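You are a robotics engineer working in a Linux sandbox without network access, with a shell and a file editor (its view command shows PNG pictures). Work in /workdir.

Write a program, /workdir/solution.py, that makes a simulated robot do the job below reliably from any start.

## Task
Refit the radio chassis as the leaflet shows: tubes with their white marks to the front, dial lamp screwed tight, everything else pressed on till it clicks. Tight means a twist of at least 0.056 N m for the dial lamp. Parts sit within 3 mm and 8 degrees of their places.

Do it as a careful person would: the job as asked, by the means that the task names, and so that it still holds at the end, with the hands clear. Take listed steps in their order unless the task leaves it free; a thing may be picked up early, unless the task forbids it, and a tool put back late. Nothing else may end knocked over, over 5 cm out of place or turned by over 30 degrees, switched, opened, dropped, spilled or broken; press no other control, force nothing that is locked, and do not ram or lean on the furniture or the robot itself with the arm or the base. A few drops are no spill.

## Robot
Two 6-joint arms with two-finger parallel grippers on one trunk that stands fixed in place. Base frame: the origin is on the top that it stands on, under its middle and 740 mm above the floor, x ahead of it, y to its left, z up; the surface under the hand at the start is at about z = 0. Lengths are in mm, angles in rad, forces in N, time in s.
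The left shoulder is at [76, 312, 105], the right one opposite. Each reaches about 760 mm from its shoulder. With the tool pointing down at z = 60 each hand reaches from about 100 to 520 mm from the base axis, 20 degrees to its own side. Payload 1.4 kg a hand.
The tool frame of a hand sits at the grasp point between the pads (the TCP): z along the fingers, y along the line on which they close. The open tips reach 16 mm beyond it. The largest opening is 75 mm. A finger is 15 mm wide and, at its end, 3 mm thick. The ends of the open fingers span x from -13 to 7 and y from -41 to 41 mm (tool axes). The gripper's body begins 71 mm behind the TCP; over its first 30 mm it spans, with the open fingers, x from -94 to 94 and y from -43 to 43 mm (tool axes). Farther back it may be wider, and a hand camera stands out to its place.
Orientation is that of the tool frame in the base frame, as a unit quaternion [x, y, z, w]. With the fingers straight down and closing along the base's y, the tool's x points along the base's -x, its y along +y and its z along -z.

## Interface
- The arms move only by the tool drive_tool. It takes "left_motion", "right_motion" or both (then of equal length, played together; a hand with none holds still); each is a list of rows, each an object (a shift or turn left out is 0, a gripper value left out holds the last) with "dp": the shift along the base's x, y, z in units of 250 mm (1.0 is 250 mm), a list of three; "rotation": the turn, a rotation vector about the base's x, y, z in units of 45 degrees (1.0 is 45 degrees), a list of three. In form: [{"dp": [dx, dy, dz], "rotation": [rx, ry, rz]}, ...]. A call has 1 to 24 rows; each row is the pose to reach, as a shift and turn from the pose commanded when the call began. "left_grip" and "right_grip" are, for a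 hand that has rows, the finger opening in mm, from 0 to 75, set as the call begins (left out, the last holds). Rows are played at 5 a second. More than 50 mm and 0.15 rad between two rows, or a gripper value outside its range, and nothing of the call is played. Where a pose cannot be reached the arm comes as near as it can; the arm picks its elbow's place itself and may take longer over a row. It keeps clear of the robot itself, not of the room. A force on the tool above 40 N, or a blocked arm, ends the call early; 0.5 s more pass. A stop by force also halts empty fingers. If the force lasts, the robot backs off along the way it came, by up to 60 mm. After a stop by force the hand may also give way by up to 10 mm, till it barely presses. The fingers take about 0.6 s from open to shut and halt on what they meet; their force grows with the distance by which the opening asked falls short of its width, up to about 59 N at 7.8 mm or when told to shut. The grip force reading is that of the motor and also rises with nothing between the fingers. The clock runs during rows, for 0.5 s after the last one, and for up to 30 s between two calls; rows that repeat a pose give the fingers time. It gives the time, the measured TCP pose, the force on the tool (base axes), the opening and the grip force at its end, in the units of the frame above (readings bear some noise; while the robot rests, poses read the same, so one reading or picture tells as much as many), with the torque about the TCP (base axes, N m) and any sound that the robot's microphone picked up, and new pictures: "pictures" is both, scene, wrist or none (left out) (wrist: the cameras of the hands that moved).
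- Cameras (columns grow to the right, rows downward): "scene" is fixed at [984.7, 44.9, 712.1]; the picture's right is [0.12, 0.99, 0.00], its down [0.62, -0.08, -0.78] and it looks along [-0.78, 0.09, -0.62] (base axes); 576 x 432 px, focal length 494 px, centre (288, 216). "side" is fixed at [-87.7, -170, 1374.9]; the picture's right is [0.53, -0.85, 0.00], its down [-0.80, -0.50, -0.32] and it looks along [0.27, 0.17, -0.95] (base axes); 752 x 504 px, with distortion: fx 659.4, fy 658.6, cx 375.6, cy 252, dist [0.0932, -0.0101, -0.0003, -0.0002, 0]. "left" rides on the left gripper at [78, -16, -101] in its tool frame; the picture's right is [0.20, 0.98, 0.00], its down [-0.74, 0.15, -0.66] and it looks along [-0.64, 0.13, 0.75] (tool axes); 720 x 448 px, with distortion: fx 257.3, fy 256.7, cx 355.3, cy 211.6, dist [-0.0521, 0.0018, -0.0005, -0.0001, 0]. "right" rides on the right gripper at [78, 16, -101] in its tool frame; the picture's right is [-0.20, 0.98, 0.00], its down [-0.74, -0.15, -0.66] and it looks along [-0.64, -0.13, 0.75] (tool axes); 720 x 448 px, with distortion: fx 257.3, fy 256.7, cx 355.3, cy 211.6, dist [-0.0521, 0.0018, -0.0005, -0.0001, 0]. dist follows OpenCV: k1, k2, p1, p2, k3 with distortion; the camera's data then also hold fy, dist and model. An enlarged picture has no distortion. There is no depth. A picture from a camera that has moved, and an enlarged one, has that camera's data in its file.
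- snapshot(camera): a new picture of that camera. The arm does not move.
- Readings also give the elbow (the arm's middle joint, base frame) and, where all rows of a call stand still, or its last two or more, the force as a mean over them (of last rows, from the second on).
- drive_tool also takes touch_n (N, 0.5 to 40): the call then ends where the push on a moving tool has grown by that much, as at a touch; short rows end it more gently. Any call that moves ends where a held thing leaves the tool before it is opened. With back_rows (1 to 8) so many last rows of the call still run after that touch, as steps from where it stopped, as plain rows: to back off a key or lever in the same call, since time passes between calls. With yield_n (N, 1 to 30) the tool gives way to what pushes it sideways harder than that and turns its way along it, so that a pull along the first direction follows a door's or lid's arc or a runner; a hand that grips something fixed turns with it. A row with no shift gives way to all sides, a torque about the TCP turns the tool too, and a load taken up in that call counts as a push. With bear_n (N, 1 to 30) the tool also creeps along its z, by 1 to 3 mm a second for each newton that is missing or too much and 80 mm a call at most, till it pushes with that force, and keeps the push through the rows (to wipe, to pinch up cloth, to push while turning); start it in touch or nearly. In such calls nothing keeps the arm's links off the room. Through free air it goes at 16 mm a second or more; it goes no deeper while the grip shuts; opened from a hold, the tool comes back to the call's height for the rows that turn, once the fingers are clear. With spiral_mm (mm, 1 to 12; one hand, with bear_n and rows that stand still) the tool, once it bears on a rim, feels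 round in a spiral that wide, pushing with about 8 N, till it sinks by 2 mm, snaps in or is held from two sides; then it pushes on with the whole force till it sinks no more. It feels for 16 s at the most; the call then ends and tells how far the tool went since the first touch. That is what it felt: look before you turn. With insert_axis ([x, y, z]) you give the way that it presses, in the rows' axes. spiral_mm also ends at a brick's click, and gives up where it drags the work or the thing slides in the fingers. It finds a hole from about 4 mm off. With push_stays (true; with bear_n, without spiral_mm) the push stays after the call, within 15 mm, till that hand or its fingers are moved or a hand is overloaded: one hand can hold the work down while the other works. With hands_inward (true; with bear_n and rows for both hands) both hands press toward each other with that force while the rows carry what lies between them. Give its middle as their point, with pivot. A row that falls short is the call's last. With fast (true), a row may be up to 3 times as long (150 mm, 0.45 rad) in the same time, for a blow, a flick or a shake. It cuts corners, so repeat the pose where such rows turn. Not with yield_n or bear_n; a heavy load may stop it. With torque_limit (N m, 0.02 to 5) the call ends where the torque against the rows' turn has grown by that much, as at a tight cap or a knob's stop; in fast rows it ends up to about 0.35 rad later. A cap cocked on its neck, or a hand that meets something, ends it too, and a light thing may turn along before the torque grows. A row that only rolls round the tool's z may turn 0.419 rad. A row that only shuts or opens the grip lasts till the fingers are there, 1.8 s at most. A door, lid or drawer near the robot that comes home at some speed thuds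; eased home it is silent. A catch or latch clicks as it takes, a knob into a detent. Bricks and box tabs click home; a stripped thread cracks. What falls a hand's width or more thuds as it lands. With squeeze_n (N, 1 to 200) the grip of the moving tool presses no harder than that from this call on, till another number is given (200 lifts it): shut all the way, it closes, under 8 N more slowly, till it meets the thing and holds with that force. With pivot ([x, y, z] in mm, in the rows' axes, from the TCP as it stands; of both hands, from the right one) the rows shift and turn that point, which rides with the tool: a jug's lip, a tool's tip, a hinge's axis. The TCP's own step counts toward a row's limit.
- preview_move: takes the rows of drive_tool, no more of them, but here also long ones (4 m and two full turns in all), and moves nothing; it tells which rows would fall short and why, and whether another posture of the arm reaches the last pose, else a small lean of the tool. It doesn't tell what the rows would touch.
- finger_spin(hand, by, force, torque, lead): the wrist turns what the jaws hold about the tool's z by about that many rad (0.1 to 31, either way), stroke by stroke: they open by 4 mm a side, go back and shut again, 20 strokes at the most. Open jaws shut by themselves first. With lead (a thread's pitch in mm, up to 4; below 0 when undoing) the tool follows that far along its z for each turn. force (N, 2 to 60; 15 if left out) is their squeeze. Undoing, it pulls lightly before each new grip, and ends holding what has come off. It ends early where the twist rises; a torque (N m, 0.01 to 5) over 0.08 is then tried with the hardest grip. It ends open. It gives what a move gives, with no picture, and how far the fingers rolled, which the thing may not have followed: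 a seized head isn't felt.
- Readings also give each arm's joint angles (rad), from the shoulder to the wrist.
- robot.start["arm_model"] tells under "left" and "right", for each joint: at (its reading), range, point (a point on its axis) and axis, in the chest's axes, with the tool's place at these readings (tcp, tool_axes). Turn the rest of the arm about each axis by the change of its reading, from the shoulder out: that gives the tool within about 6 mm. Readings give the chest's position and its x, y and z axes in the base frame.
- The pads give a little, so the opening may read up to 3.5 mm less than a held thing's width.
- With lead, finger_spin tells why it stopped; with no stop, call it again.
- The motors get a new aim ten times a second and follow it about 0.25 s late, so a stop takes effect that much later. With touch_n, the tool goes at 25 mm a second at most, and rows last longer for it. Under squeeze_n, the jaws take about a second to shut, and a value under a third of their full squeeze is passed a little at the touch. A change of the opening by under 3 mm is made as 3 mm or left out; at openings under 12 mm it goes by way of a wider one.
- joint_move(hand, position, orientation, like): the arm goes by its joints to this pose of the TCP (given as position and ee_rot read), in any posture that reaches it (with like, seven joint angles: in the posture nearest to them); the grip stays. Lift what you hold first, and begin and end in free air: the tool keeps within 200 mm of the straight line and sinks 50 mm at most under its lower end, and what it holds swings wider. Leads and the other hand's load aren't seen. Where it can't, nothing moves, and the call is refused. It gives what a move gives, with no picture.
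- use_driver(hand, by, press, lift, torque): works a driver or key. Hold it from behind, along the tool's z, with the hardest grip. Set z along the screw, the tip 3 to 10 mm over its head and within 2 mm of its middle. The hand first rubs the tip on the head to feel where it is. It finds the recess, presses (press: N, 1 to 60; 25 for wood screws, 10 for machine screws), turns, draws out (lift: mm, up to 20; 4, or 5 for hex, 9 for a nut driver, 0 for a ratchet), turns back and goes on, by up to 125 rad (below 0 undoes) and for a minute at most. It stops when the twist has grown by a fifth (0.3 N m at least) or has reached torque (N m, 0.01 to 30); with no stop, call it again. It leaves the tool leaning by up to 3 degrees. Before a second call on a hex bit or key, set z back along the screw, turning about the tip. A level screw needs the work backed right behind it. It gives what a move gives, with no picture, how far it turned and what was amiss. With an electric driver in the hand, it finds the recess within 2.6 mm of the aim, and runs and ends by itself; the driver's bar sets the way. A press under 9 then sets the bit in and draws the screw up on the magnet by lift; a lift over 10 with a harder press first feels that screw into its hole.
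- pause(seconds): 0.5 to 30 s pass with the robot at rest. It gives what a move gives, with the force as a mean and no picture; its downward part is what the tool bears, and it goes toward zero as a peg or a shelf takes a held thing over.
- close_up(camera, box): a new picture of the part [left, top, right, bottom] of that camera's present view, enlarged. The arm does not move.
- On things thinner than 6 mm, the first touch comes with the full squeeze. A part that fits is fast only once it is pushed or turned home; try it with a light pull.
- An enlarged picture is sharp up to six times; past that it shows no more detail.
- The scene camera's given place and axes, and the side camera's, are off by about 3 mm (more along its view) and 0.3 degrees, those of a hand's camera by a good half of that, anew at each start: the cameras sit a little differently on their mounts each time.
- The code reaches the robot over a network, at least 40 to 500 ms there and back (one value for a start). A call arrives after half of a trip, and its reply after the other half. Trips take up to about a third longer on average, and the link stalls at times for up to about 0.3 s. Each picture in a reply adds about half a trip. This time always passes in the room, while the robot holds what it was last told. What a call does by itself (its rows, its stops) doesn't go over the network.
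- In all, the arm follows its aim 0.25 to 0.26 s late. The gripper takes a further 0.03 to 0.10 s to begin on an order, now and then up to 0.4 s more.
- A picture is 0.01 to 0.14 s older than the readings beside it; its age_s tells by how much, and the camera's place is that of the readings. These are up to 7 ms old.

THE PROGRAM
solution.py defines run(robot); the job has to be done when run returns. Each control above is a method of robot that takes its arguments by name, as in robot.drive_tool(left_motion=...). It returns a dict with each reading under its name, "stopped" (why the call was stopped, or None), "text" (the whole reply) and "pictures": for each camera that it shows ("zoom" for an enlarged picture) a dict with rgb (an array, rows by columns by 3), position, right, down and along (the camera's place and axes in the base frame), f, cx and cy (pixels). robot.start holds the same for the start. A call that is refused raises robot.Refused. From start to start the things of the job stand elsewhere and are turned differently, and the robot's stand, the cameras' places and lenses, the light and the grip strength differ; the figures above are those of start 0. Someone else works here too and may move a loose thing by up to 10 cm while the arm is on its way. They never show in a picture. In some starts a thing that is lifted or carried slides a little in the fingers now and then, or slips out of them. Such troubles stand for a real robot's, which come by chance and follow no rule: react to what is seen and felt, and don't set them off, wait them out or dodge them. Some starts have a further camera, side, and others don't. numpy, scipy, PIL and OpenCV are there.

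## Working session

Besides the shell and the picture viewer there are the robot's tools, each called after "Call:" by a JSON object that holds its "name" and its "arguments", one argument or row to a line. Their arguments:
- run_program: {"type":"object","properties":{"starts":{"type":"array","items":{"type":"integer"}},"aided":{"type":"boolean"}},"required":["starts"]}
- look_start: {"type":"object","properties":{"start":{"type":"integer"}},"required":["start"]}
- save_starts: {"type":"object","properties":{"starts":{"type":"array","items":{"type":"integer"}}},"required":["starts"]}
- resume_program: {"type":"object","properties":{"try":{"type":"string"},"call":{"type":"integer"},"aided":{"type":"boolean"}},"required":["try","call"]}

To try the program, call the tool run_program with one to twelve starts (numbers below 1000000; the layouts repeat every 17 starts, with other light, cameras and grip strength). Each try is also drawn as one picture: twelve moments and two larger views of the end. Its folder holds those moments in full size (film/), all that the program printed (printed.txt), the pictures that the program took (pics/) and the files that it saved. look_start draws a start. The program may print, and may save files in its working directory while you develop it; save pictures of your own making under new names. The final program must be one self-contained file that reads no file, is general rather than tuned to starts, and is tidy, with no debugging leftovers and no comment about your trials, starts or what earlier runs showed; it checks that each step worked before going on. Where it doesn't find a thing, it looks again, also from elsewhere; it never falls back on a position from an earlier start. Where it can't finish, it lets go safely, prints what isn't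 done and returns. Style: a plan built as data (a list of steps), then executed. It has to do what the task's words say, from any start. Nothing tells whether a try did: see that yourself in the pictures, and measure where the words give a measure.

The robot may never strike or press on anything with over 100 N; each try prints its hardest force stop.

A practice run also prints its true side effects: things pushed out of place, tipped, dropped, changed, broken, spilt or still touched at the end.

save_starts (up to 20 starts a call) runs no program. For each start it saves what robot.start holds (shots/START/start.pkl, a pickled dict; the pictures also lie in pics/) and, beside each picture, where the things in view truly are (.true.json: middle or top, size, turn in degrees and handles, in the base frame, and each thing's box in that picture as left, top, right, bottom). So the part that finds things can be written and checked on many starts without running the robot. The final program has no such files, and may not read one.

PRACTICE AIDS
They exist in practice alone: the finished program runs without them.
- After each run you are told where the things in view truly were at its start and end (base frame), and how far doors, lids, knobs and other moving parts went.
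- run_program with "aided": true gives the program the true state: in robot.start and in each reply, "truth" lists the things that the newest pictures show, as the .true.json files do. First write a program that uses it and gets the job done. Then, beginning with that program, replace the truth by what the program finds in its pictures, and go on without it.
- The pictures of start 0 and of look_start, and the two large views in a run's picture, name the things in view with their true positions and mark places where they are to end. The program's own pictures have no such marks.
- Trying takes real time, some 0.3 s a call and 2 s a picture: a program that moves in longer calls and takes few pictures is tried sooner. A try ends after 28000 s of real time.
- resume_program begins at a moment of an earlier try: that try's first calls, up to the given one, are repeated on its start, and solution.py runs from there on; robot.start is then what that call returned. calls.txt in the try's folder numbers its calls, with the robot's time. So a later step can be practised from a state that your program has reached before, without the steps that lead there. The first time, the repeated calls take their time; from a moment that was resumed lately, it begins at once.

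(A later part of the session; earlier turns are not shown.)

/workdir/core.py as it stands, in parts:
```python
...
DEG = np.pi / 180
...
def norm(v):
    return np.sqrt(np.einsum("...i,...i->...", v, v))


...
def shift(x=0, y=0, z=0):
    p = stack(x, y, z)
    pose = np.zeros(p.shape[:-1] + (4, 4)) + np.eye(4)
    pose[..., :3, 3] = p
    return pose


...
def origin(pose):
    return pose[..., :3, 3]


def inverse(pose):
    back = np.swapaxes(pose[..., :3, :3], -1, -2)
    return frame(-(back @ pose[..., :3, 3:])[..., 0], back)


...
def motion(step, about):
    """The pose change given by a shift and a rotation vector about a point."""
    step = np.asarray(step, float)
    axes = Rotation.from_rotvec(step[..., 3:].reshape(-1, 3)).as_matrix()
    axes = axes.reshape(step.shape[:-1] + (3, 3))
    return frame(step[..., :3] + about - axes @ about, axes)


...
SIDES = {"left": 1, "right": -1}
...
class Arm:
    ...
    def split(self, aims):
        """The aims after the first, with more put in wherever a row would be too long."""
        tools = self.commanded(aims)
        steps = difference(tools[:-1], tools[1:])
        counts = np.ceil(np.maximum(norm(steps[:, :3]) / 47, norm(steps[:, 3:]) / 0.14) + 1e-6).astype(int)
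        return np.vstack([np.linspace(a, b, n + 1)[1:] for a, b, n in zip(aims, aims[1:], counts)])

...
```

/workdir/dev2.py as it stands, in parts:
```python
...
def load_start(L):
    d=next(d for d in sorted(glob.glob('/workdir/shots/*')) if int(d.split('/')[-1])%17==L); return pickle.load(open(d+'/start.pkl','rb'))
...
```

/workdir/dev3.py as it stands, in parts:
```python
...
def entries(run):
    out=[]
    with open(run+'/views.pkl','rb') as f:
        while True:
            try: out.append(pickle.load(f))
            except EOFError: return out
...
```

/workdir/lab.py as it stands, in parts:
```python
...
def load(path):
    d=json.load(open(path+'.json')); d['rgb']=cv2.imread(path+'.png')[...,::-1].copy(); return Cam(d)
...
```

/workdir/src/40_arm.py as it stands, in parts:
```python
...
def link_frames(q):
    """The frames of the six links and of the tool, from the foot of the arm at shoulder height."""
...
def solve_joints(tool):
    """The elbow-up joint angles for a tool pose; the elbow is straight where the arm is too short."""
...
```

```bash
cd /workdir && cat > t43.py <<'EOF'
from dev4 import *
import sys
run,a,b=sys.argv[1],int(sys.argv[2]),int(sys.argv[3])
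L=pickle.load(open('runs/%s/log.pkl'%run,'rb')); st=load_start(int(run.split('start')[1])%17)
def qof(s,side):
    q=np.array(s[side+'_joint angles'])[[0,1,3,4,5,6]]-np.array([0,0,1,1,1,0])*np.pi/2
    return q*(-1,1,1,1,-1,-1) if side=='left' else q
E={e['n']:e for e in entries('runs/'+run)}
cmd={}; foot=lambda side:shift(60,300*SIDES[side],105)
for e in L:
    if e['n'] in E: cmd[E[e['n']]['side']]=foot(E[e['n']]['side'])@link_frames(E[e['n']]['aim'])[6]
    if e['control']!='drive_tool': 
        if a<=e['n']<=b: print(e['n'],e['control'])
        continue
    side='left' if 'left_motion' in e['args'] else 'right'; rows=e['args'][side+'_motion']; q=qof(e['state'],side)
    if side not in cmd: continue
    c0=cmd[side]; poses=[motion(np.r_[np.array(r['dp'])*250,np.array(r['rotation'])*45*DEG],origin(c0))@c0 for r in rows]
    aim=solve_joints(inverse(foot(side))@poses[-1]); cmd[side]=poses[-1]; meas=foot(side)@link_frames(q)[6]
    if a<=e['n']<=b:
        print(e['n'],side[0],'rows',len(rows),'q',q/DEG,'aim-q',(aim-q)/DEG,'lag %.0f'%norm(origin(poses[-1])-origin(meas)),'F',e['state'][side+'_ft_force'],str(e['state']['stopped'])[:40])
        if '-r' in sys.argv:
            for p in poses: print('      ',solve_joints(inverse(foot(side))@p)/DEG,origin(p))
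    if e['state']['stopped']: cmd[side]=meas
EOF
python3 t43.py 016_start2 284 296; python3 t43.py 016_start2 374 376;python3 t43.py 016_start2 620 624; python3 t43.py 016_start2 660 689;  python3 t43.py 016_start2 714 714 -r; python3 - <<'EOF'
import pickle
L=pickle.load(open('/workdir/runs/016_start2/log.pkl','rb'))
print({k:v for k,v in L[713]['state'].items() if k!='truth' and not k.startswith('right')})
EOF
```

```text
284 r rows 4 q [ 37.9  31.4 -14.  -57.7 -40.5 -41.6] aim-q [ 0.   1.   0.8 -0.8  0.4 -0.2] lag 13 F [2.0, 0.6, 6.4] None
285 snapshot
286 r rows 2 q [ 37.6  31.4 -14.  -57.8 -40.5 -41.6] aim-q [-0.2 -0.1 -0.2 -1.1  0.7 -0. ] lag 8 F [0.7, 0.4, -0.9] None
287 r rows 2 q [ 37.3  31.4 -14.  -57.9 -40.4 -41.6] aim-q [-0.2 -0.1 -0.2 -1.1  0.6 -0. ] lag 7 F [0.9, 0.7, 0.9] None
288 r rows 2 q [ 37.6  31.4 -14.  -58.3 -40.4 -41.6] aim-q [ 0.4 -0.1 -0.2 -0.7 -0.  -0. ] lag 5 F [2.4, 0.7, 0.9] None
289 r rows 2 q [ 38.1  31.4 -14.  -58.3 -40.5 -41.6] aim-q [ 0.2 -0.1 -0.2  0.9 -0.6  0. ] lag 5 F [2.4, 0.7, -0.6] None
290 r rows 2 q [ 37.7  31.3 -13.9 -58.3 -40.5 -41.6] aim-q [-0.2 -0.  -0.3  0.9 -0.  -0. ] lag 2 F [1.9, 1.2, -0.3] None
291 r rows 2 q [ 37.2  31.3 -13.9 -58.2 -40.5 -41.6] aim-q [-0.1 -0.1 -0.2 -0.1 -0.   0. ] lag 3 F [2.2, 0.4, 0.1] None
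292 r rows 5 q [ 37.3  31.4 -13.7 -58.3 -40.5 -41.6] aim-q [-0.1  1.8 -0.4  0.2 -0.  -0. ] lag 14 F [-0.8, -0.6, 0.5] None
293 r rows 5 q [ 37.5  31.3 -13.3 -58.6 -40.2 -41.3] aim-q [0.4 2.  2.2 3.4 2.9 0.2] lag 45 F [2.4, 0.5, 8.9] None
294 r rows 5 q [ 37.6  31.4 -13.1 -58.3 -40.1 -41.2] aim-q [0.7 4.1 3.7 7.6 5.4 0.2] lag 87 F [2.4, -0.6, 12.4] None
295 r rows 5 q [ 37.7  31.  -11.6 -59.1 -39.9 -40.6] aim-q [ 0.6  6.8  4.2 12.7  7.6 -0.2] lag 126 F [1.9, 0.0, 17.1] None
296 r rows 5 q [ 37.5  30.8 -12.2 -59.7 -39.7 -40.4] aim-q [ 0.8  9.3  6.8 17.2  9.9 -0.3] lag 175 F [1.5, -0.2, 2.8] stopped in row 5 (right hand): the arm w
374 r rows 18 q [ 34.5  -0.3  29.1 -29.9   4.9  97.8] aim-q [ 0.2  0.9 -4.1  3.6  1.5  0.2] lag 15 F [3.2, 0.9, -0.5] None
375 snapshot
376 r rows 3 q [ 34.8   2.3  34.  -36.2   4.8  98.2] aim-q [ 0.2  3.1 -3.6  0.9  1.7 -1.3] lag 13 F [-0.1, -0.9, 3.5] stopped in row 3 (right hand): the force
620 r rows 2 q [ 52.8  25.9  -2.2 -86.5   5.2   0.1] aim-q [-0.5 -0.1 -0.2 -0.8 -0.  -0. ] lag 8 F [-0.8, -2.0, -1.2] None
621 r rows 5 q [ 52.9  26.3  -2.2 -86.6   5.3   0.1] aim-q [-0.1  1.3 -0.2  0.2 -0.1 -0. ] lag 12 F [-2.1, -2.9, -0.3] None
622 r rows 5 q [ 53.   26.4   0.3 -88.9   5.5   0.2] aim-q [0.  1.5 2.  6.  0.2 0.4] lag 54 F [1.5, 2.6, 4.5] None
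623 r rows 5 q [ 53.1  26.    1.3 -90.5   5.7   0.1] aim-q [ 0.1  4.7  4.  13.4 -0.3  0.6] lag 126 F [-0.1, -1.1, 3.0] stopped in row 5 (right hand): the arm w
624 r rows 5 q [ 53.   26.    1.2 -90.6   5.6   0.1] aim-q [ 0.1 -0.1 -0.1  0.1  0.1 -0. ] lag 2 F [-1.5, -0.7, 0.2] None
660 snapshot
661 l rows 5 q [-63.9 -21.4  31.6 -23.8 -17.8 -67.5] aim-q [-1.5  2.6 -2.1  2.1  0.  -0.9] lag 6 F [-1.0, 1.7, -3.2] None
662 l rows 10 q [-20.   23.3 -36.9  -9.7  10.5  18.9] aim-q [-1.4 -0.6  2.   0.1 -1.2  0.7] lag 10 F [-4.9, 1.8, -3.2] None
663 snapshot
664 l rows 3 q [-20.3  21.3 -29.4 -14.5  10.5  19.2] aim-q [-1.9 -2.5  3.1 -1.5 -2.1 -0.9] lag 10 F [4.9, -0.2, 2.9] None
665 snapshot
666 l rows 2 q [-19.9  21.2 -30.5 -13.1  12.3  19.2] aim-q [-1.3 -0.   1.   0.6 -1.   0. ] lag 10 F [-5.2, 1.5, -3.9] None
667 l rows 2 q [-18.6  21.3 -31.1 -12.4  13.6  19.3] aim-q [-1.3 -0.2  0.4  0.6 -1.3 -0.1] lag 7 F [-4.0, 0.7, -4.0] None
668 l rows 2 q [-18.2  21.3 -31.7 -12.1  15.6  19.3] aim-q [-1.2 -0.1  0.4  0.6 -1.2  0. ] lag 7 F [-4.6, 0.6, -4.5] None
669 l rows 2 q [-16.2  21.3 -32.5 -11.4  16.1  19.3] aim-q [-1.4 -0.1  0.6  0.4 -1.2  0. ] lag 8 F [-5.4, 0.6, -4.6] None
670 l rows 2 q [-16.2  21.6 -34.2 -10.3  18.4  19.3] aim-q [-1.5 -0.4  1.5 -0.1 -1.1  0. ] lag 10 F [-5.0, 1.0, -4.0] None
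671 l rows 2 q [-15.3  21.7 -35.4  -9.6  19.7  19.3] aim-q [-1.4 -0.2  1.   0.4 -1.3  0. ] lag 9 F [-4.9, 0.6, -3.8] None
672 l rows 6 q [-20.2  17.7 -12.8 -26.9  11.2  19.2] aim-q [-2.1 -2.   2.2 -1.4 -3.  -0.5] lag 8 F [3.7, -0.6, 2.0] None
673 snapshot
674 l rows 2 q [-19.5  17.6 -13.  -26.7  13.2  19.3] aim-q [-1.4 -0.  -0.   0.8 -1.3 -0.1] lag 7 F [-2.8, 1.0, -1.8] None
675 l rows 3 q [-20.5  17.3  -7.  -32.1  11.1  19.2] aim-q [-2.  -1.8  1.7 -1.4 -3.1 -0.5] lag 7 F [4.1, -1.6, 1.4] None
676 snapshot
677 l rows 2 q [-19.8  17.2  -6.9 -32.3  12.2  19.2] aim-q [-1.2 -0.  -0.2 -0.5 -1.1  0. ] lag 6 F [-1.9, -0.1, -2.1] None
678 l rows 2 q [-19.1  17.2  -6.9 -32.2  13.6  19.2] aim-q [-1.3 -0.1 -0.2  0.8 -0.8  0. ] lag 7 F [-2.1, -0.5, -1.7] None
679 l rows 2 q [-18.4  17.2  -7.2 -31.9  14.9  19.3] aim-q [-1.2 -0.1  0.1 -0.2 -1.3 -0.1] lag 5 F [-4.3, 0.2, -2.4] None
680 l rows 5 q [-17.3  18.9  -7.8 -31.4  16.9  19.3] aim-q [-1.1  1.3  0.4 -0.5 -2.   0. ] lag 12 F [-6.0, -0.1, -0.1] None
681 l rows 5 q [-20.1  18.8  -5.7 -33.2  11.8  19.3] aim-q [-1.9 -0.7  2.7  0.3 -3.5 -0.1] lag 17 F [4.6, -1.6, 3.9] None
682 l rows 5 q [-20.1  17.6  -3.3 -35.3  11.8  19.4] aim-q [-2.   1.9  3.9  1.9 -3.8 -0.2] lag 42 F [2.6, -0.6, 11.0] None
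683 l rows 5 q [-20.2  17.4  -2.7 -35.6  11.5  19.4] aim-q [-1.8  3.9  4.7  3.8 -3.9 -0.1] lag 63 F [1.2, -1.1, 16.5] None
684 l rows 5 q [-20.5  17.5  -2.4 -35.8  10.9  19.2] aim-q [-1.6  5.5  5.7  5.5 -3.6  0.1] lag 82 F [-0.5, -1.5, 18.6] None
685 l rows 5 q [-20.3  17.2  -2.8 -36.1  11.3  19.3] aim-q [-0.2  0.2  0.2  0.3 -0.4 -0.1] lag 4 F [-6.1, -1.8, -3.7] None
686 snapshot
687 l rows 5 q [-20.2  17.3  -2.9 -35.9  11.6  19.6] aim-q [-0.1 -0.2 -0.1 -0.1 -0.3 -0.3] lag 2 F [-6.4, -3.5, -4.3] None
688 l rows 2 q [-18.9  17.3  -3.2 -35.9  12.8  19.6] aim-q [-1.4 -0.2  0.2 -0.1 -1.5 -0.3] lag 5 F [-3.4, 0.3, -1.7] None
689 l rows 8 q [-17.4  24.9 -38.9  -8.8  14.2  19.7] aim-q [-1.4 -0.5  1.8  0.2 -1.3  0. ] lag 11 F [-5.5, 0.8, -4.3] None
714 l rows 23 q [-15.7  -4.4 -29.7  -3.3  23.4  67.2] aim-q [ -1.1  -5.4  51.9 -18.9  -2.1   2.4] lag 229 F [0.1, -1.5, -0.8] None
       [-75.3  34.2 -23.5 -36.6  -8.2 -32.4] [ 185.6 -176.5  103.5]
       [-71.5  31.5 -23.8 -34.5  -6.3 -25.9] [ 211.7 -157.9  123.3]
       [-67.8  28.9 -24.1 -32.4  -4.3 -19.4] [ 236.2 -137.2  142.9]
       [-64.   26.2 -24.4 -30.2  -2.4 -12.8] [ 259.  -114.5  162.3]
       [-60.1  23.4 -24.7 -28.   -0.4  -6. ] [279.9 -89.9 181.5]
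       [-56.2  20.6 -25.  -25.7   1.6   0.8] [298.6 -63.6 200.5]
       [-52.2  17.8 -25.3 -23.4   3.7   7.9] [314.9 -35.7 219.4]
       [-48.   14.8 -25.6 -21.    5.8  15.1] [328.6  -6.4 238.1]
       [-43.7  11.8 -25.9 -18.5   8.   22.6] [339.3  24.1 256.8]
       [-39.3   8.6 -26.2 -16.   10.3  30.3] [346.8  55.5 275.3]
       [-34.6   5.3 -26.6 -13.3  12.7  38.4] [350.7  87.5 293.8]
       [-29.7   1.8 -26.9 -10.5  15.2  46.9] [350.6 119.7 312.4]
       [-24.6  -1.9 -27.3  -7.5  17.8  55.9] [346.  151.5 330.9]
       [-19.2  -5.7 -27.7  -4.4  20.6  65.3] [336.8 181.6 349.1]
       [-16.5  -7.6 -27.9  -2.9  21.9  69.9] [330.7 194.9 357.5]
       [-16.9  -7.8 -21.3  -6.   21.3  69.5] [337.8 192.7 330. ]
       [-16.8  -8.2 -12.9  -9.2  21.4  69.6] [340.  192.4 292. ]
       [-16.8  -8.6  -4.7 -12.2  21.4  69.6] [337.5 193.2 254. ]
       [-16.8  -8.9   3.2 -15.2  21.4  69.6] [330.7 195.3 216.6]
       [-16.8  -9.3  10.9 -18.   21.4  69.6] [319.9 198.5 180.2]
       [-16.8  -9.7  18.5 -20.8  21.4  69.6] [305.3 203.  145.4]
       [-16.8  -9.8  22.2 -22.2  21.3  69.6] [296.6 205.3 128.6]
       [-16.8  -9.8  22.2 -22.2  21.3  69.6] [296.6 205.3 128.6]
{'stopped': None, 'clock': 1304.0, 'left_position': [343.9, 190.2, 352.1], 'left_ee_rot': [0.662, 0.652, -0.037, 0.366], 'left_ft_force': [0.1, -1.5, -0.8], 'left_ft_torque': [0.04, -0.06, 0.05], 'left_grip_width': 24.1, 'left_gripper_force': 52.5, 'left_joint angles': [0.274, -0.077, 0.0, 1.052, 1.513, 1.162, -1.173], 'left_elbow': [59.9, 299.9, 367.8], 'left hand out of reach, approached as far as the arm can': 'row 15 (row 15: joint 4 at its end (1 is at the shoulder); short by 10.0 mm and 0.017 rad)', "left joints allow a turn about the tool's z of": [0.698, 0.0], 'chest position': [0.1, -0.1, 105.0], 'chest axes': [[1.0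, 0.0, 0.0], [0.0, 1.0, 0.0], [0.0, 0.0, 1.0]], 'stops so far': '3, the hardest at 40 N'}
```

```bash
cd /workdir; ls; wc -l src/*.py
```

```text
__pycache__
a.txt
b.txt
build.py
cal.pkl
col.pkl
core.py
dev.py
dev2.py
dev3.py
dev4.py
lab.py
mont.py
pics
refine.py
runs
sfit.pkl
shots
solution.py
src
src_ctx4
start0
t1.py
t10.py
t11.py
t12.py
t13.py
t2.py
t20.py
t21.py
t22.py
t3.py
t30.py
t31.py
t32.py
t32.txt
t33.py
t34.py
t35.py
t36.py
t37.py
t38.py
t39.py
t4.py
t40.py
t41.py
t42.py
t43.py
t5.py
t6.py
t7.py
t8.py
t9.py
truth.py
v
vis.py
zfit.pkl
   14 src/00_head.py
   93 src/10_geometry.py
  142 src/20_shapes.py
  125 src/25_things.py
  179 src/30_vision.py
  173 src/40_arm.py
  192 src/50_motion.py
   81 src/60_world.py
  185 src/62_search.py
   33 src/63_locate.py
  170 src/65_plan.py
   99 src/70_sight.py
  117 src/75_scout.py
  203 src/80_job.py
   49 src/90_plan.py
 1855 total
```

```bash
cd /workdir; cat src/00_head.py src/10_geometry.py src/20_shapes.py src/25_things.py
```

```text
"""Refit the radio chassis: dial lamp, five tubes, two coil covers, two shields, three knobs.

Lengths are in mm, angles in rad, forces in N.  Poses are 4 x 4 matrices in the base frame.
"""
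from collections import namedtuple
from copy import copy
from functools import lru_cache

import cv2
import numpy as np
from scipy import ndimage
from scipy.spatial.transform import Rotation

DEG = np.pi / 180
# ---------------------------------------------------------------- geometry


def norm(v):
    return np.sqrt(np.einsum("...i,...i->...", v, v))


def unit(v):
    return v / np.maximum(norm(v), 1e-9)[..., None]


def stack(*columns):
    return np.stack(np.broadcast_arrays(*columns), -1).astype(float)


def shift(x=0, y=0, z=0):
    p = stack(x, y, z)
    pose = np.zeros(p.shape[:-1] + (4, 4)) + np.eye(4)
    pose[..., :3, 3] = p
    return pose


def turn(axis, angle):
    i, j = {"x": (1, 2), "y": (2, 0), "z": (0, 1)}[axis]
    pose = np.zeros(np.shape(angle) + (4, 4)) + np.eye(4)
    pose[..., i, i] = pose[..., j, j] = np.cos(angle)
    pose[..., j, i] = np.sin(angle)
    pose[..., i, j] = -np.sin(angle)
    return pose


def frame(origin, axes):
    pose = shift(*np.moveaxis(np.asarray(origin, float), -1, 0))
    pose[..., :3, :3] = axes
    return pose


def origin(pose):
    return pose[..., :3, 3]


def inverse(pose):
    back = np.swapaxes(pose[..., :3, :3], -1, -2)
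    return frame(-(back @ pose[..., :3, 3:])[..., 0], back)


def rotate(pose, vectors):
    return vectors @ np.swapaxes(pose[..., :3, :3], -1, -2)


def apply(pose, points):
    return rotate(pose, points) + (origin(pose)[..., None, :] if pose.ndim > 2 else origin(pose))


def motion(step, about):
    """The pose change given by a shift and a rotation vector about a point."""
    step = np.asarray(step, float)
    axes = Rotation.from_rotvec(step[..., 3:].reshape(-1, 3)).as_matrix()
    axes = axes.reshape(step.shape[:-1] + (3, 3))
    return frame(step[..., :3] + about - axes @ about, axes)


def difference(a, b):
    """The shift and the rotation vector that carry pose a to pose b."""
    change = b[..., :3, :3] @ np.swapaxes(a[..., :3, :3], -1, -2)
    turned = Rotation.from_matrix(change.reshape(-1, 3, 3)).as_rotvec()
    return np.concatenate([origin(b) - origin(a), turned.reshape(change.shape[:-1])], -1)


def blend(a, b, share):
    return motion(np.multiply.outer(share, difference(a, b)), origin(a)) @ a


def grid(*axes):
    return [values.ravel() for values in np.meshgrid(*axes, indexing="ij")]


def spread(low, high, step):
    """Evenly spaced values, the middles of equal pieces about one step long."""
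    count = max(1, int(round(abs(high - low) / step)))
    return low + (np.arange(count) + 0.5) * (high - low) / count


def wrap(angle):
    return (angle + np.pi) % (2 * np.pi) - np.pi


def heading(pose):
    return np.arctan2(pose[..., 1, 0], pose[..., 0, 0])


def lean(pose):
    return np.arccos(np.clip(pose[..., 2, 2], -1, 1))
# ---------------------------------------------------------------- shapes of things

FAR = 60.0  # distances are exact up to here
UP, DOWN, OUT = 90 * DEG, -90 * DEG, 0.0  # the ways that a face next to a ring may look


class Shape:
    """The solid volume of a rigid thing and the edges that a camera sees of it."""

    def __init__(self):
        self.solids = []
        self.creases = np.zeros((0, 4, 3))  # point, tangent and the normals of both faces
        self.walls = np.zeros((0, 5))  # axis x, axis y, radius, height, slope
        self.low, self.high = np.full(3, np.inf), np.full(3, -np.inf)

    def _solid(self, low, high, distance):
        self.solids.append((np.array(low), np.array(high), distance))
        self.low, self.high = np.minimum(self.low, low), np.maximum(self.high, high)
        self.corners = stack(*grid(*zip(self.low, self.high)))

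    def _crease(self, *vectors):
        self.creases = np.vstack([self.creases, np.stack(np.broadcast_arrays(*vectors), 1)])

    def line(self, a, b, faces=((0, 0, 1), (0, 0, 1)), step=5):
        a, b = np.array(a, float), np.array(b, float)
        length = norm(b - a)
        if length > 8:
            along = unit(b - a)
            self._crease(a + np.outer(spread(2, length - 2, step), along), along, *faces)
        return self

    def rectangle(self, low, high, z, foot=False, step=5):
        corners = [(low[0], low[1], z), (high[0], low[1], z), (high[0], high[1], z), (low[0], high[1], z)]
        for i, side in enumerate([(0, -1, 0), (1, 0, 0), (0, 1, 0), (-1, 0, 0)]):
            self.line(corners[i], corners[(i + 1) % 4], (side, side if foot else (0, 0, 1)), step)
        return self

    def block(self, low, high, top=True, foot=False, step=5, slope=0):
        """A box whose front may slope back."""
        middle, half = np.add(low, high) / 2, np.subtract(high, low) / 2

        def distance(points):
            beyond = np.abs(points - middle) - half
            if slope:
                front = (points[:, 2] * slope + low[0] - points[:, 0]) / np.hypot(1, slope)
                beyond[:, 0] = np.maximum(beyond[:, 0], front)
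            return norm(np.maximum(beyond, 0)) + np.minimum(beyond.max(-1), 0)

        self._solid(low, high, distance)
        if top:
            self.rectangle(low, high, high[2], False, step)
        if foot:
            self.rectangle(low, high, low[2], True, step)
        return self

    def lathe(self, profile, rings=(), walls=(), at=(0, 0), step=3):
        """A body of revolution from (radius, height) corners, with its rings and its outline."""
        radii, heights = np.array(profile, float).T
        widest, bottom, top, cell = radii.max(), heights[0], heights[-1], 0.25
        r, z = np.arange(0, widest + FAR, cell), np.arange(bottom - FAR, top + FAR, cell)
        inside = r[:, None] <= np.interp(z, heights, radii, -1, -1)
        table = np.float32(ndimage.distance_transform_edt(~inside) - ndimage.distance_transform_edt(inside)) * cell

        def distance(points):
            i = np.hypot(points[:, 0] - at[0], points[:, 1] - at[1]) / cell + 0.5
            j = (points[:, 2] - z[0]) / cell + 0.5
            return table[i.astype(int).clip(0, len(r) - 1), j.astype(int).clip(0, len(z) - 1)]

        self._solid((at[0] - widest, at[1] - widest, bottom), (at[0] + widest, at[1] + widest, top), distance)
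        for radius, height, *faces in rings:
            a = spread(0, 2 * np.pi, min(step / radius, 0.6))
            c, s = np.cos(a), np.sin(a)
            self._crease(stack(at[0] + radius * c, at[1] + radius * s, height), stack(-s, c, 0),
                         *[stack(c * np.cos(face), s * np.cos(face), np.sin(face)) for face in faces])
        for (r0, z0), (r1, z1) in zip(profile, profile[1:]):
            if z1 > z0 and any(low <= z0 and z1 <= high for low, high in walls):
                t = spread(0, 1, step / np.hypot(r1 - r0, z1 - z0))
                wall = stack(*at, r0 + t * (r1 - r0), z0 + t * (z1 - z0), (r1 - r0) / (z1 - z0))
                self.walls = np.vstack([self.walls, wall])
        self.profile = radii, heights
        return self

    def skin(self, step):
        """Points on the side of a body of revolution."""
        radii, heights = self.profile
        z, a = grid(np.linspace(0, heights[-1], 2 + int(heights[-1] / step)), spread(0, 2 * np.pi, step / radii.max()))
        r = np.interp(z, heights, radii)
        return stack(r * np.cos(a), r * np.sin(a), z)

    def distance(self, points, reach):
        result = np.full(len(points), float(reach))
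        lowest, highest = points.min(0), points.max(0)
        for low, high, distance in self.solids:
            if (lowest < high + reach).all() and (highest > low - reach).all():
                near = within(points, low - reach, high + reach)
                result[near] = np.minimum(result[near], distance(points[near]))
        return result

    def edges(self, eye, thin=1):
        """Edge points, their tangents and whether they face the eye (or each of many eyes)."""
        eye = eye[..., None, :]
        point, tangent, face_a, face_b = np.moveaxis(self.creases[::thin], 1, 0)
        sight = unit(eye - point)
        facing = [np.maximum((sight * face_a).sum(-1), (sight * face_b).sum(-1)) > 0.05]
        points, tangents = [point + 0 * sight], [tangent + 0 * sight]
        x, y, radius, z, slope = self.walls[::thin].T
        dx, dy = eye[..., 0] - x, eye[..., 1] - y
        grazing = (radius + slope * (eye[..., 2] - z)) / np.maximum(np.hypot(dx, dy), 1e-6)
        for sign in (1, -1):
            a = np.arctan2(dy, dx) + sign * np.arccos(grazing.clip(-1, 1))
            points.append(stack(x + radius * np.cos(a), y + radius * np.sin(a), z))
            tangents.append(stack(slope * np.cos(a), slope * np.sin(a), 1))
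            facing.append(np.abs(grazing) < 0.97)
        return np.concatenate(points, -2), np.concatenate(tangents, -2), np.concatenate(facing, -1)


class Body:
    """A shape at a pose."""

    def __init__(self, shape, pose):
        self.shape, self.pose = shape, pose


def within(points, low, high):
    """The indices of the points inside a box."""
    index = np.flatnonzero(points[:, 2] < high[2])
    for axis in (1, 0, 2):
        column = points[index, axis]
        index = index[(column > low[axis]) & (column < high[axis])]
    return index


def distance_to(bodies, points, reach=FAR):
    """How far the points are from the table and the nearest body, up to reach; negative inside."""
    flat = points.reshape(-1, 3)
    result = np.minimum(flat[:, 2], reach)
    for body in bodies:
        corners = apply(body.pose, body.shape.corners)
        near = within(flat, corners.min(0) - reach, corners.max(0) + reach)
        if len(near):
            result[near] = np.minimum(result[near], body.shape.distance(apply(inverse(body.pose), flat[near]), reach))
    return result.reshape(points.shape[:-1])
# ---------------------------------------------------------------- the radio and its parts
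# The frames of the board and the chassis: x to the back, y to the left, z up from the table.

LEAFLET_SLOPE = 0.45
FELT, PLATE, RACK = 9.0, 49.0, 22.0  # heights of the board, the chassis and the tube racks
SOCKETS = {"black": [(-24, 140), (58, -98)], "small": [(-8, -125), (58, 12)], "large": [(58, 72)]}
LAMP_HOLDER = (-12, 85)
COILS = [(58, -44), (58, -152)]
SHAFTS = [(-70, 65), (-70, -5), (-70, -75)]
RACK_HOLES = {"lamp": [(-75, 280)], "black": [(0, 305), (0, 370)],
              "small": [(75, 240), (75, 305)], "large": [(75, 370)]}


def chassis_shape():
    shape = Shape().block((-95, -180, FELT), (95, 180, PLATE - 0.3), top=False)
    shape.rectangle((-93.2, -178.3), (93.2, 178.3), PLATE, step=8)
    for kind, places in SOCKETS.items():
        foot = [] if kind == "small" else [(16.3, PLATE, OUT, OUT)]
        for at in places:
            shape.lathe([(16.3, PLATE), (16.3, 54), (16.3, 60)],
                        [(16.3, 60, OUT, UP), (4.4, 60.5, UP, UP)] + foot, [(54, 60)], at)
    shape.lathe([(7.2, PLATE), (7.2, 53), (7.2, 67)],
                [(4.7, 67, UP, UP), (11.2, PLATE, OUT, UP)], [(53, 67)], LAMP_HOLDER)
    for at in COILS:
        shape.lathe([(15.6, PLATE), (15.6, 55.8), (5.5, 55.8), (5.5, 68), (10.4, 68), (10.4, 74), (5.5, 74),
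                     (5.5, 83), (10.4, 83), (10.4, 89), (5.5, 89), (5.5, 99)],
                    [(15.6, PLATE, OUT, OUT), (15.6, 55.8, OUT, UP), (10.4, 89, OUT, UP), (5.5, 99, OUT, UP)],
                    at=at)
    for at in SHAFTS:
        shape.lathe([(5.7, PLATE), (5.7, 53), (5.7, 65), (2.9, 65), (2.9, 74)],
                    [(5.7, 65, OUT, UP), (2.9, 74, OUT, UP)], [(53, 74)], at)
    shape.block((-26.2, -55.4, PLATE), (14.4, 45.3, 79.1), step=4)  # dial
    shape.block((29, 115.2, PLATE), (87.5, 173.8, 94), top=False, foot=True)  # transformer
    return shape.block((35, 121, 93), (82, 168, 105), top=False)


def board_shape():
    shape = Shape().block((-130, -420, 0), (130, 420, FELT), top=False)
    shape.rectangle((-130, -420), (130, 420), 8, step=10)
    for x in (-124, 124):  # the felt's long edges
        shape.line((x, -416, 8.6), (x, 416, 8.6), step=10)
    shape.block((-95, 260, 8.6), (-55, 300, 24.7), foot=True)
    shape.block((-25, 275, 8.6), (25, 400, RACK), foot=True)
    return shape.block((50, 210, 8.6), (100, 400, RACK), foot=True)


def leaflet_shape():
    """The leaflet on its stand, from the middle of its lower front edge."""
    shape = Shape().block((0, -210, 0), (193, 210, 265), top=False, slope=LEAFLET_SLOPE)
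    top, face = 265 * LEAFLET_SLOPE, unit(np.array([-1, 0, LEAFLET_SLOPE]))
    shape.line((0, -210, 0), (0, 210, 0), (face, face), 12).line((top, -210, 265), (top, 210, 265), step=12)
    for y in (-210, 210):
        shape.line((0, y, 0), (top, y, 265), (face, -face), 12)
    return shape


def robot_shape(side):
    """What an arm has to keep clear of: the camera mast, its own foot and the other arm at rest."""
    own, other = (60, 300 * side), (60, -300 * side)
    shape = Shape().lathe([(52, 0), (52, 45), (25, 50), (25, 420)])
    shape.lathe([(45, 0), (45, 60), (52, 70), (52, 150)], at=own).lathe([(60, 0), (60, 420)], at=other)
    for x, y in (own, other):
        shape.block((x - 40, y - 100, 0), (x + 40, y + 100, 10), top=False)
    return shape


PINS = [(4, 0), (9.5, 2), (9.5, 11.5)]
GLASS_BASE = PINS + [(15.7, 11.5), (16.1, 33), (14.5, 33)]
GLASS_RINGS = [(15.9, 11.5, OUT, DOWN), (16.1, 32.5, OUT, UP)]

# A part's z axis runs from the end that goes onto the chassis to its top.
PART_SHAPES = {
    "lamp": Shape().lathe(
        [(2, 0), (4.7, 2), (4.7, 12), (6.4, 12), (7.9, 17), (8.5, 23), (8.3, 29), (6.9, 34), (4.5, 38.5), (2, 41)],
        [(6.4, 12, OUT, DOWN)], [(2, 41)], step=2),
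    "black": Shape().lathe(
        PINS + [(15.8, 11.5), (15.8, 18), (14.7, 19.5), (14.7, 22), (12.4, 24), (12.4, 60), (10.8, 63.3)],
        [(15.8, 11.5, OUT, DOWN), (16, 18, OUT, UP), (10.8, 63.3, 30 * DEG, UP)], [(11, 18), (24, 64)]),
    "small": Shape().lathe(
        GLASS_BASE + [(14.5, 70), (13.5, 75.6), (11, 79.8), (6.5, 82.3), (0.5, 83)], GLASS_RINGS, [(11, 83)]),
    "large": Shape().lathe(
        GLASS_BASE + [(15.2, 38), (22, 62), (23, 70), (22.2, 77), (16, 89), (14.6, 93), (14.5, 101), (12.8, 105.5),
                      (8, 109), (0.5, 110)], GLASS_RINGS, [(11, 110)]),
    "cover": Shape().lathe(
        [(18.3, 0), (18.3, 2.5), (17.6, 4), (17.6, 56), (15, 60), (2.5, 61), (2.5, 62)],
        [(18.3, 0, OUT, DOWN), (16.8, -0.2, DOWN, DOWN), (15, 60, 30 * DEG, UP)], [(0, 60)]),
    "shield": Shape().lathe(
        [(19.3, 0), (19.3, 10), (19.7, 11), (19.7, 81.5), (17.7, 87.7), (11, 89)],
        [(19.3, 0, OUT, DOWN), (17.7, 87.7, 15 * DEG, UP), (11, 89, UP, UP)], [(0, 88)]),
    "knob": Shape().lathe(
        [(14.9, 0), (14.9, 3), (13.1, 5), (12.4, 16.5), (10.6, 19.3), (0.5, 20.5)],
        [(14.9, 0, OUT, DOWN), (14.9, 3, OUT, 45 * DEG), (10.6, 19.3, 30 * DEG, UP)], [(0, 19.3)], step=2.5),
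}

# holds: the height on the part's axis that is gripped, how far beyond the TCP it lies, the width there.
# gates: the heights at which its lower end meets something to go over or into; seat: where that end rests.
# shades: pairs of (radius, height) on it, the first darker than the second, that tell its ends apart.
# mark: the (radius, height) of points on its white mark, which is on its -x side.
Kind = namedtuple("Kind", "name count colour holds gates seat shades mark", defaults=((), ()))
GLASS_MARK = [(16.5, z) for z in (14, 16, 25, 27, 29, 31)]
KINDS = {
    "cover": Kind("coil cover", 2, "copper", [(42, 4, 35), (50, 6, 35)], (99, 56), 49,
                  shades=[((11, -0.7), (18.3, 9))]),
    "shield": Kind("tube shield", 2, "silver", [(58, 3, 39.5), (72, 5, 39.5)], (132, 82, 60), 49,
                   shades=[((20, 64), (20, 54)), ((20, 72), (20, 81))]),
    "large": Kind("large glass tube", 1, "brown", [(70, 0, 46), (97, 8, 29)], (60.5,), 49, mark=GLASS_MARK),
    "small": Kind("small glass tube", 2, "brown", [(54, 0, 29), (62, 2, 29)], (60.5,), 49, mark=GLASS_MARK),
    "black": Kind("black tube", 2, "black", [(48, 0, 25), (54, 4, 25)], (60.5,), 49,
                  mark=[(16.4, 15), (16.4, 17), (12.8, 28), (12.8, 30), (12.8, 32), (12.8, 34)]),
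    "lamp": Kind("dial lamp", 1, "white", [(25, 6, 17), (25, 11, 17)], (67,), 56.3, shades=[((5.2, 7), (8.9, 24))]),
    "knob": Kind("knob", 3, "cream", [(11, 6, 26), (11, 10, 26)], (74,), 65),
}

# The mean and the spread of each colour's redness, yellowness and lightness.
COLOURS = {
    "table": ((-0.06, 0.26, 4.7), (0.035, 0.05, 0.3)),
    "felt": ((0.26, 0.10, 4.65), (0.035, 0.04, 0.3)),
    "wood": ((0.27, 0.24, 5.15), (0.07, 0.07, 0.2)),
    "copper": ((0.66, -0.01, 4.4), (0.11, 0.10, 0.45)),
    "silver": ((0.09, 0.05, 4.95), (0.06, 0.055, 0.42)),
    "cream": ((0.06, 0.15, 5.35), (0.08, 0.075, 0.25)),
    "white": ((0.05, 0.07, 5.3), (0.07, 0.07, 0.22)),
    "brown": ((0.45, 0.0, 3.9), (0.10, 0.15, 0.4)),
    "black": ((0.12, 0.03, 3.9), (0.09, 0.08, 0.35)),
}
```

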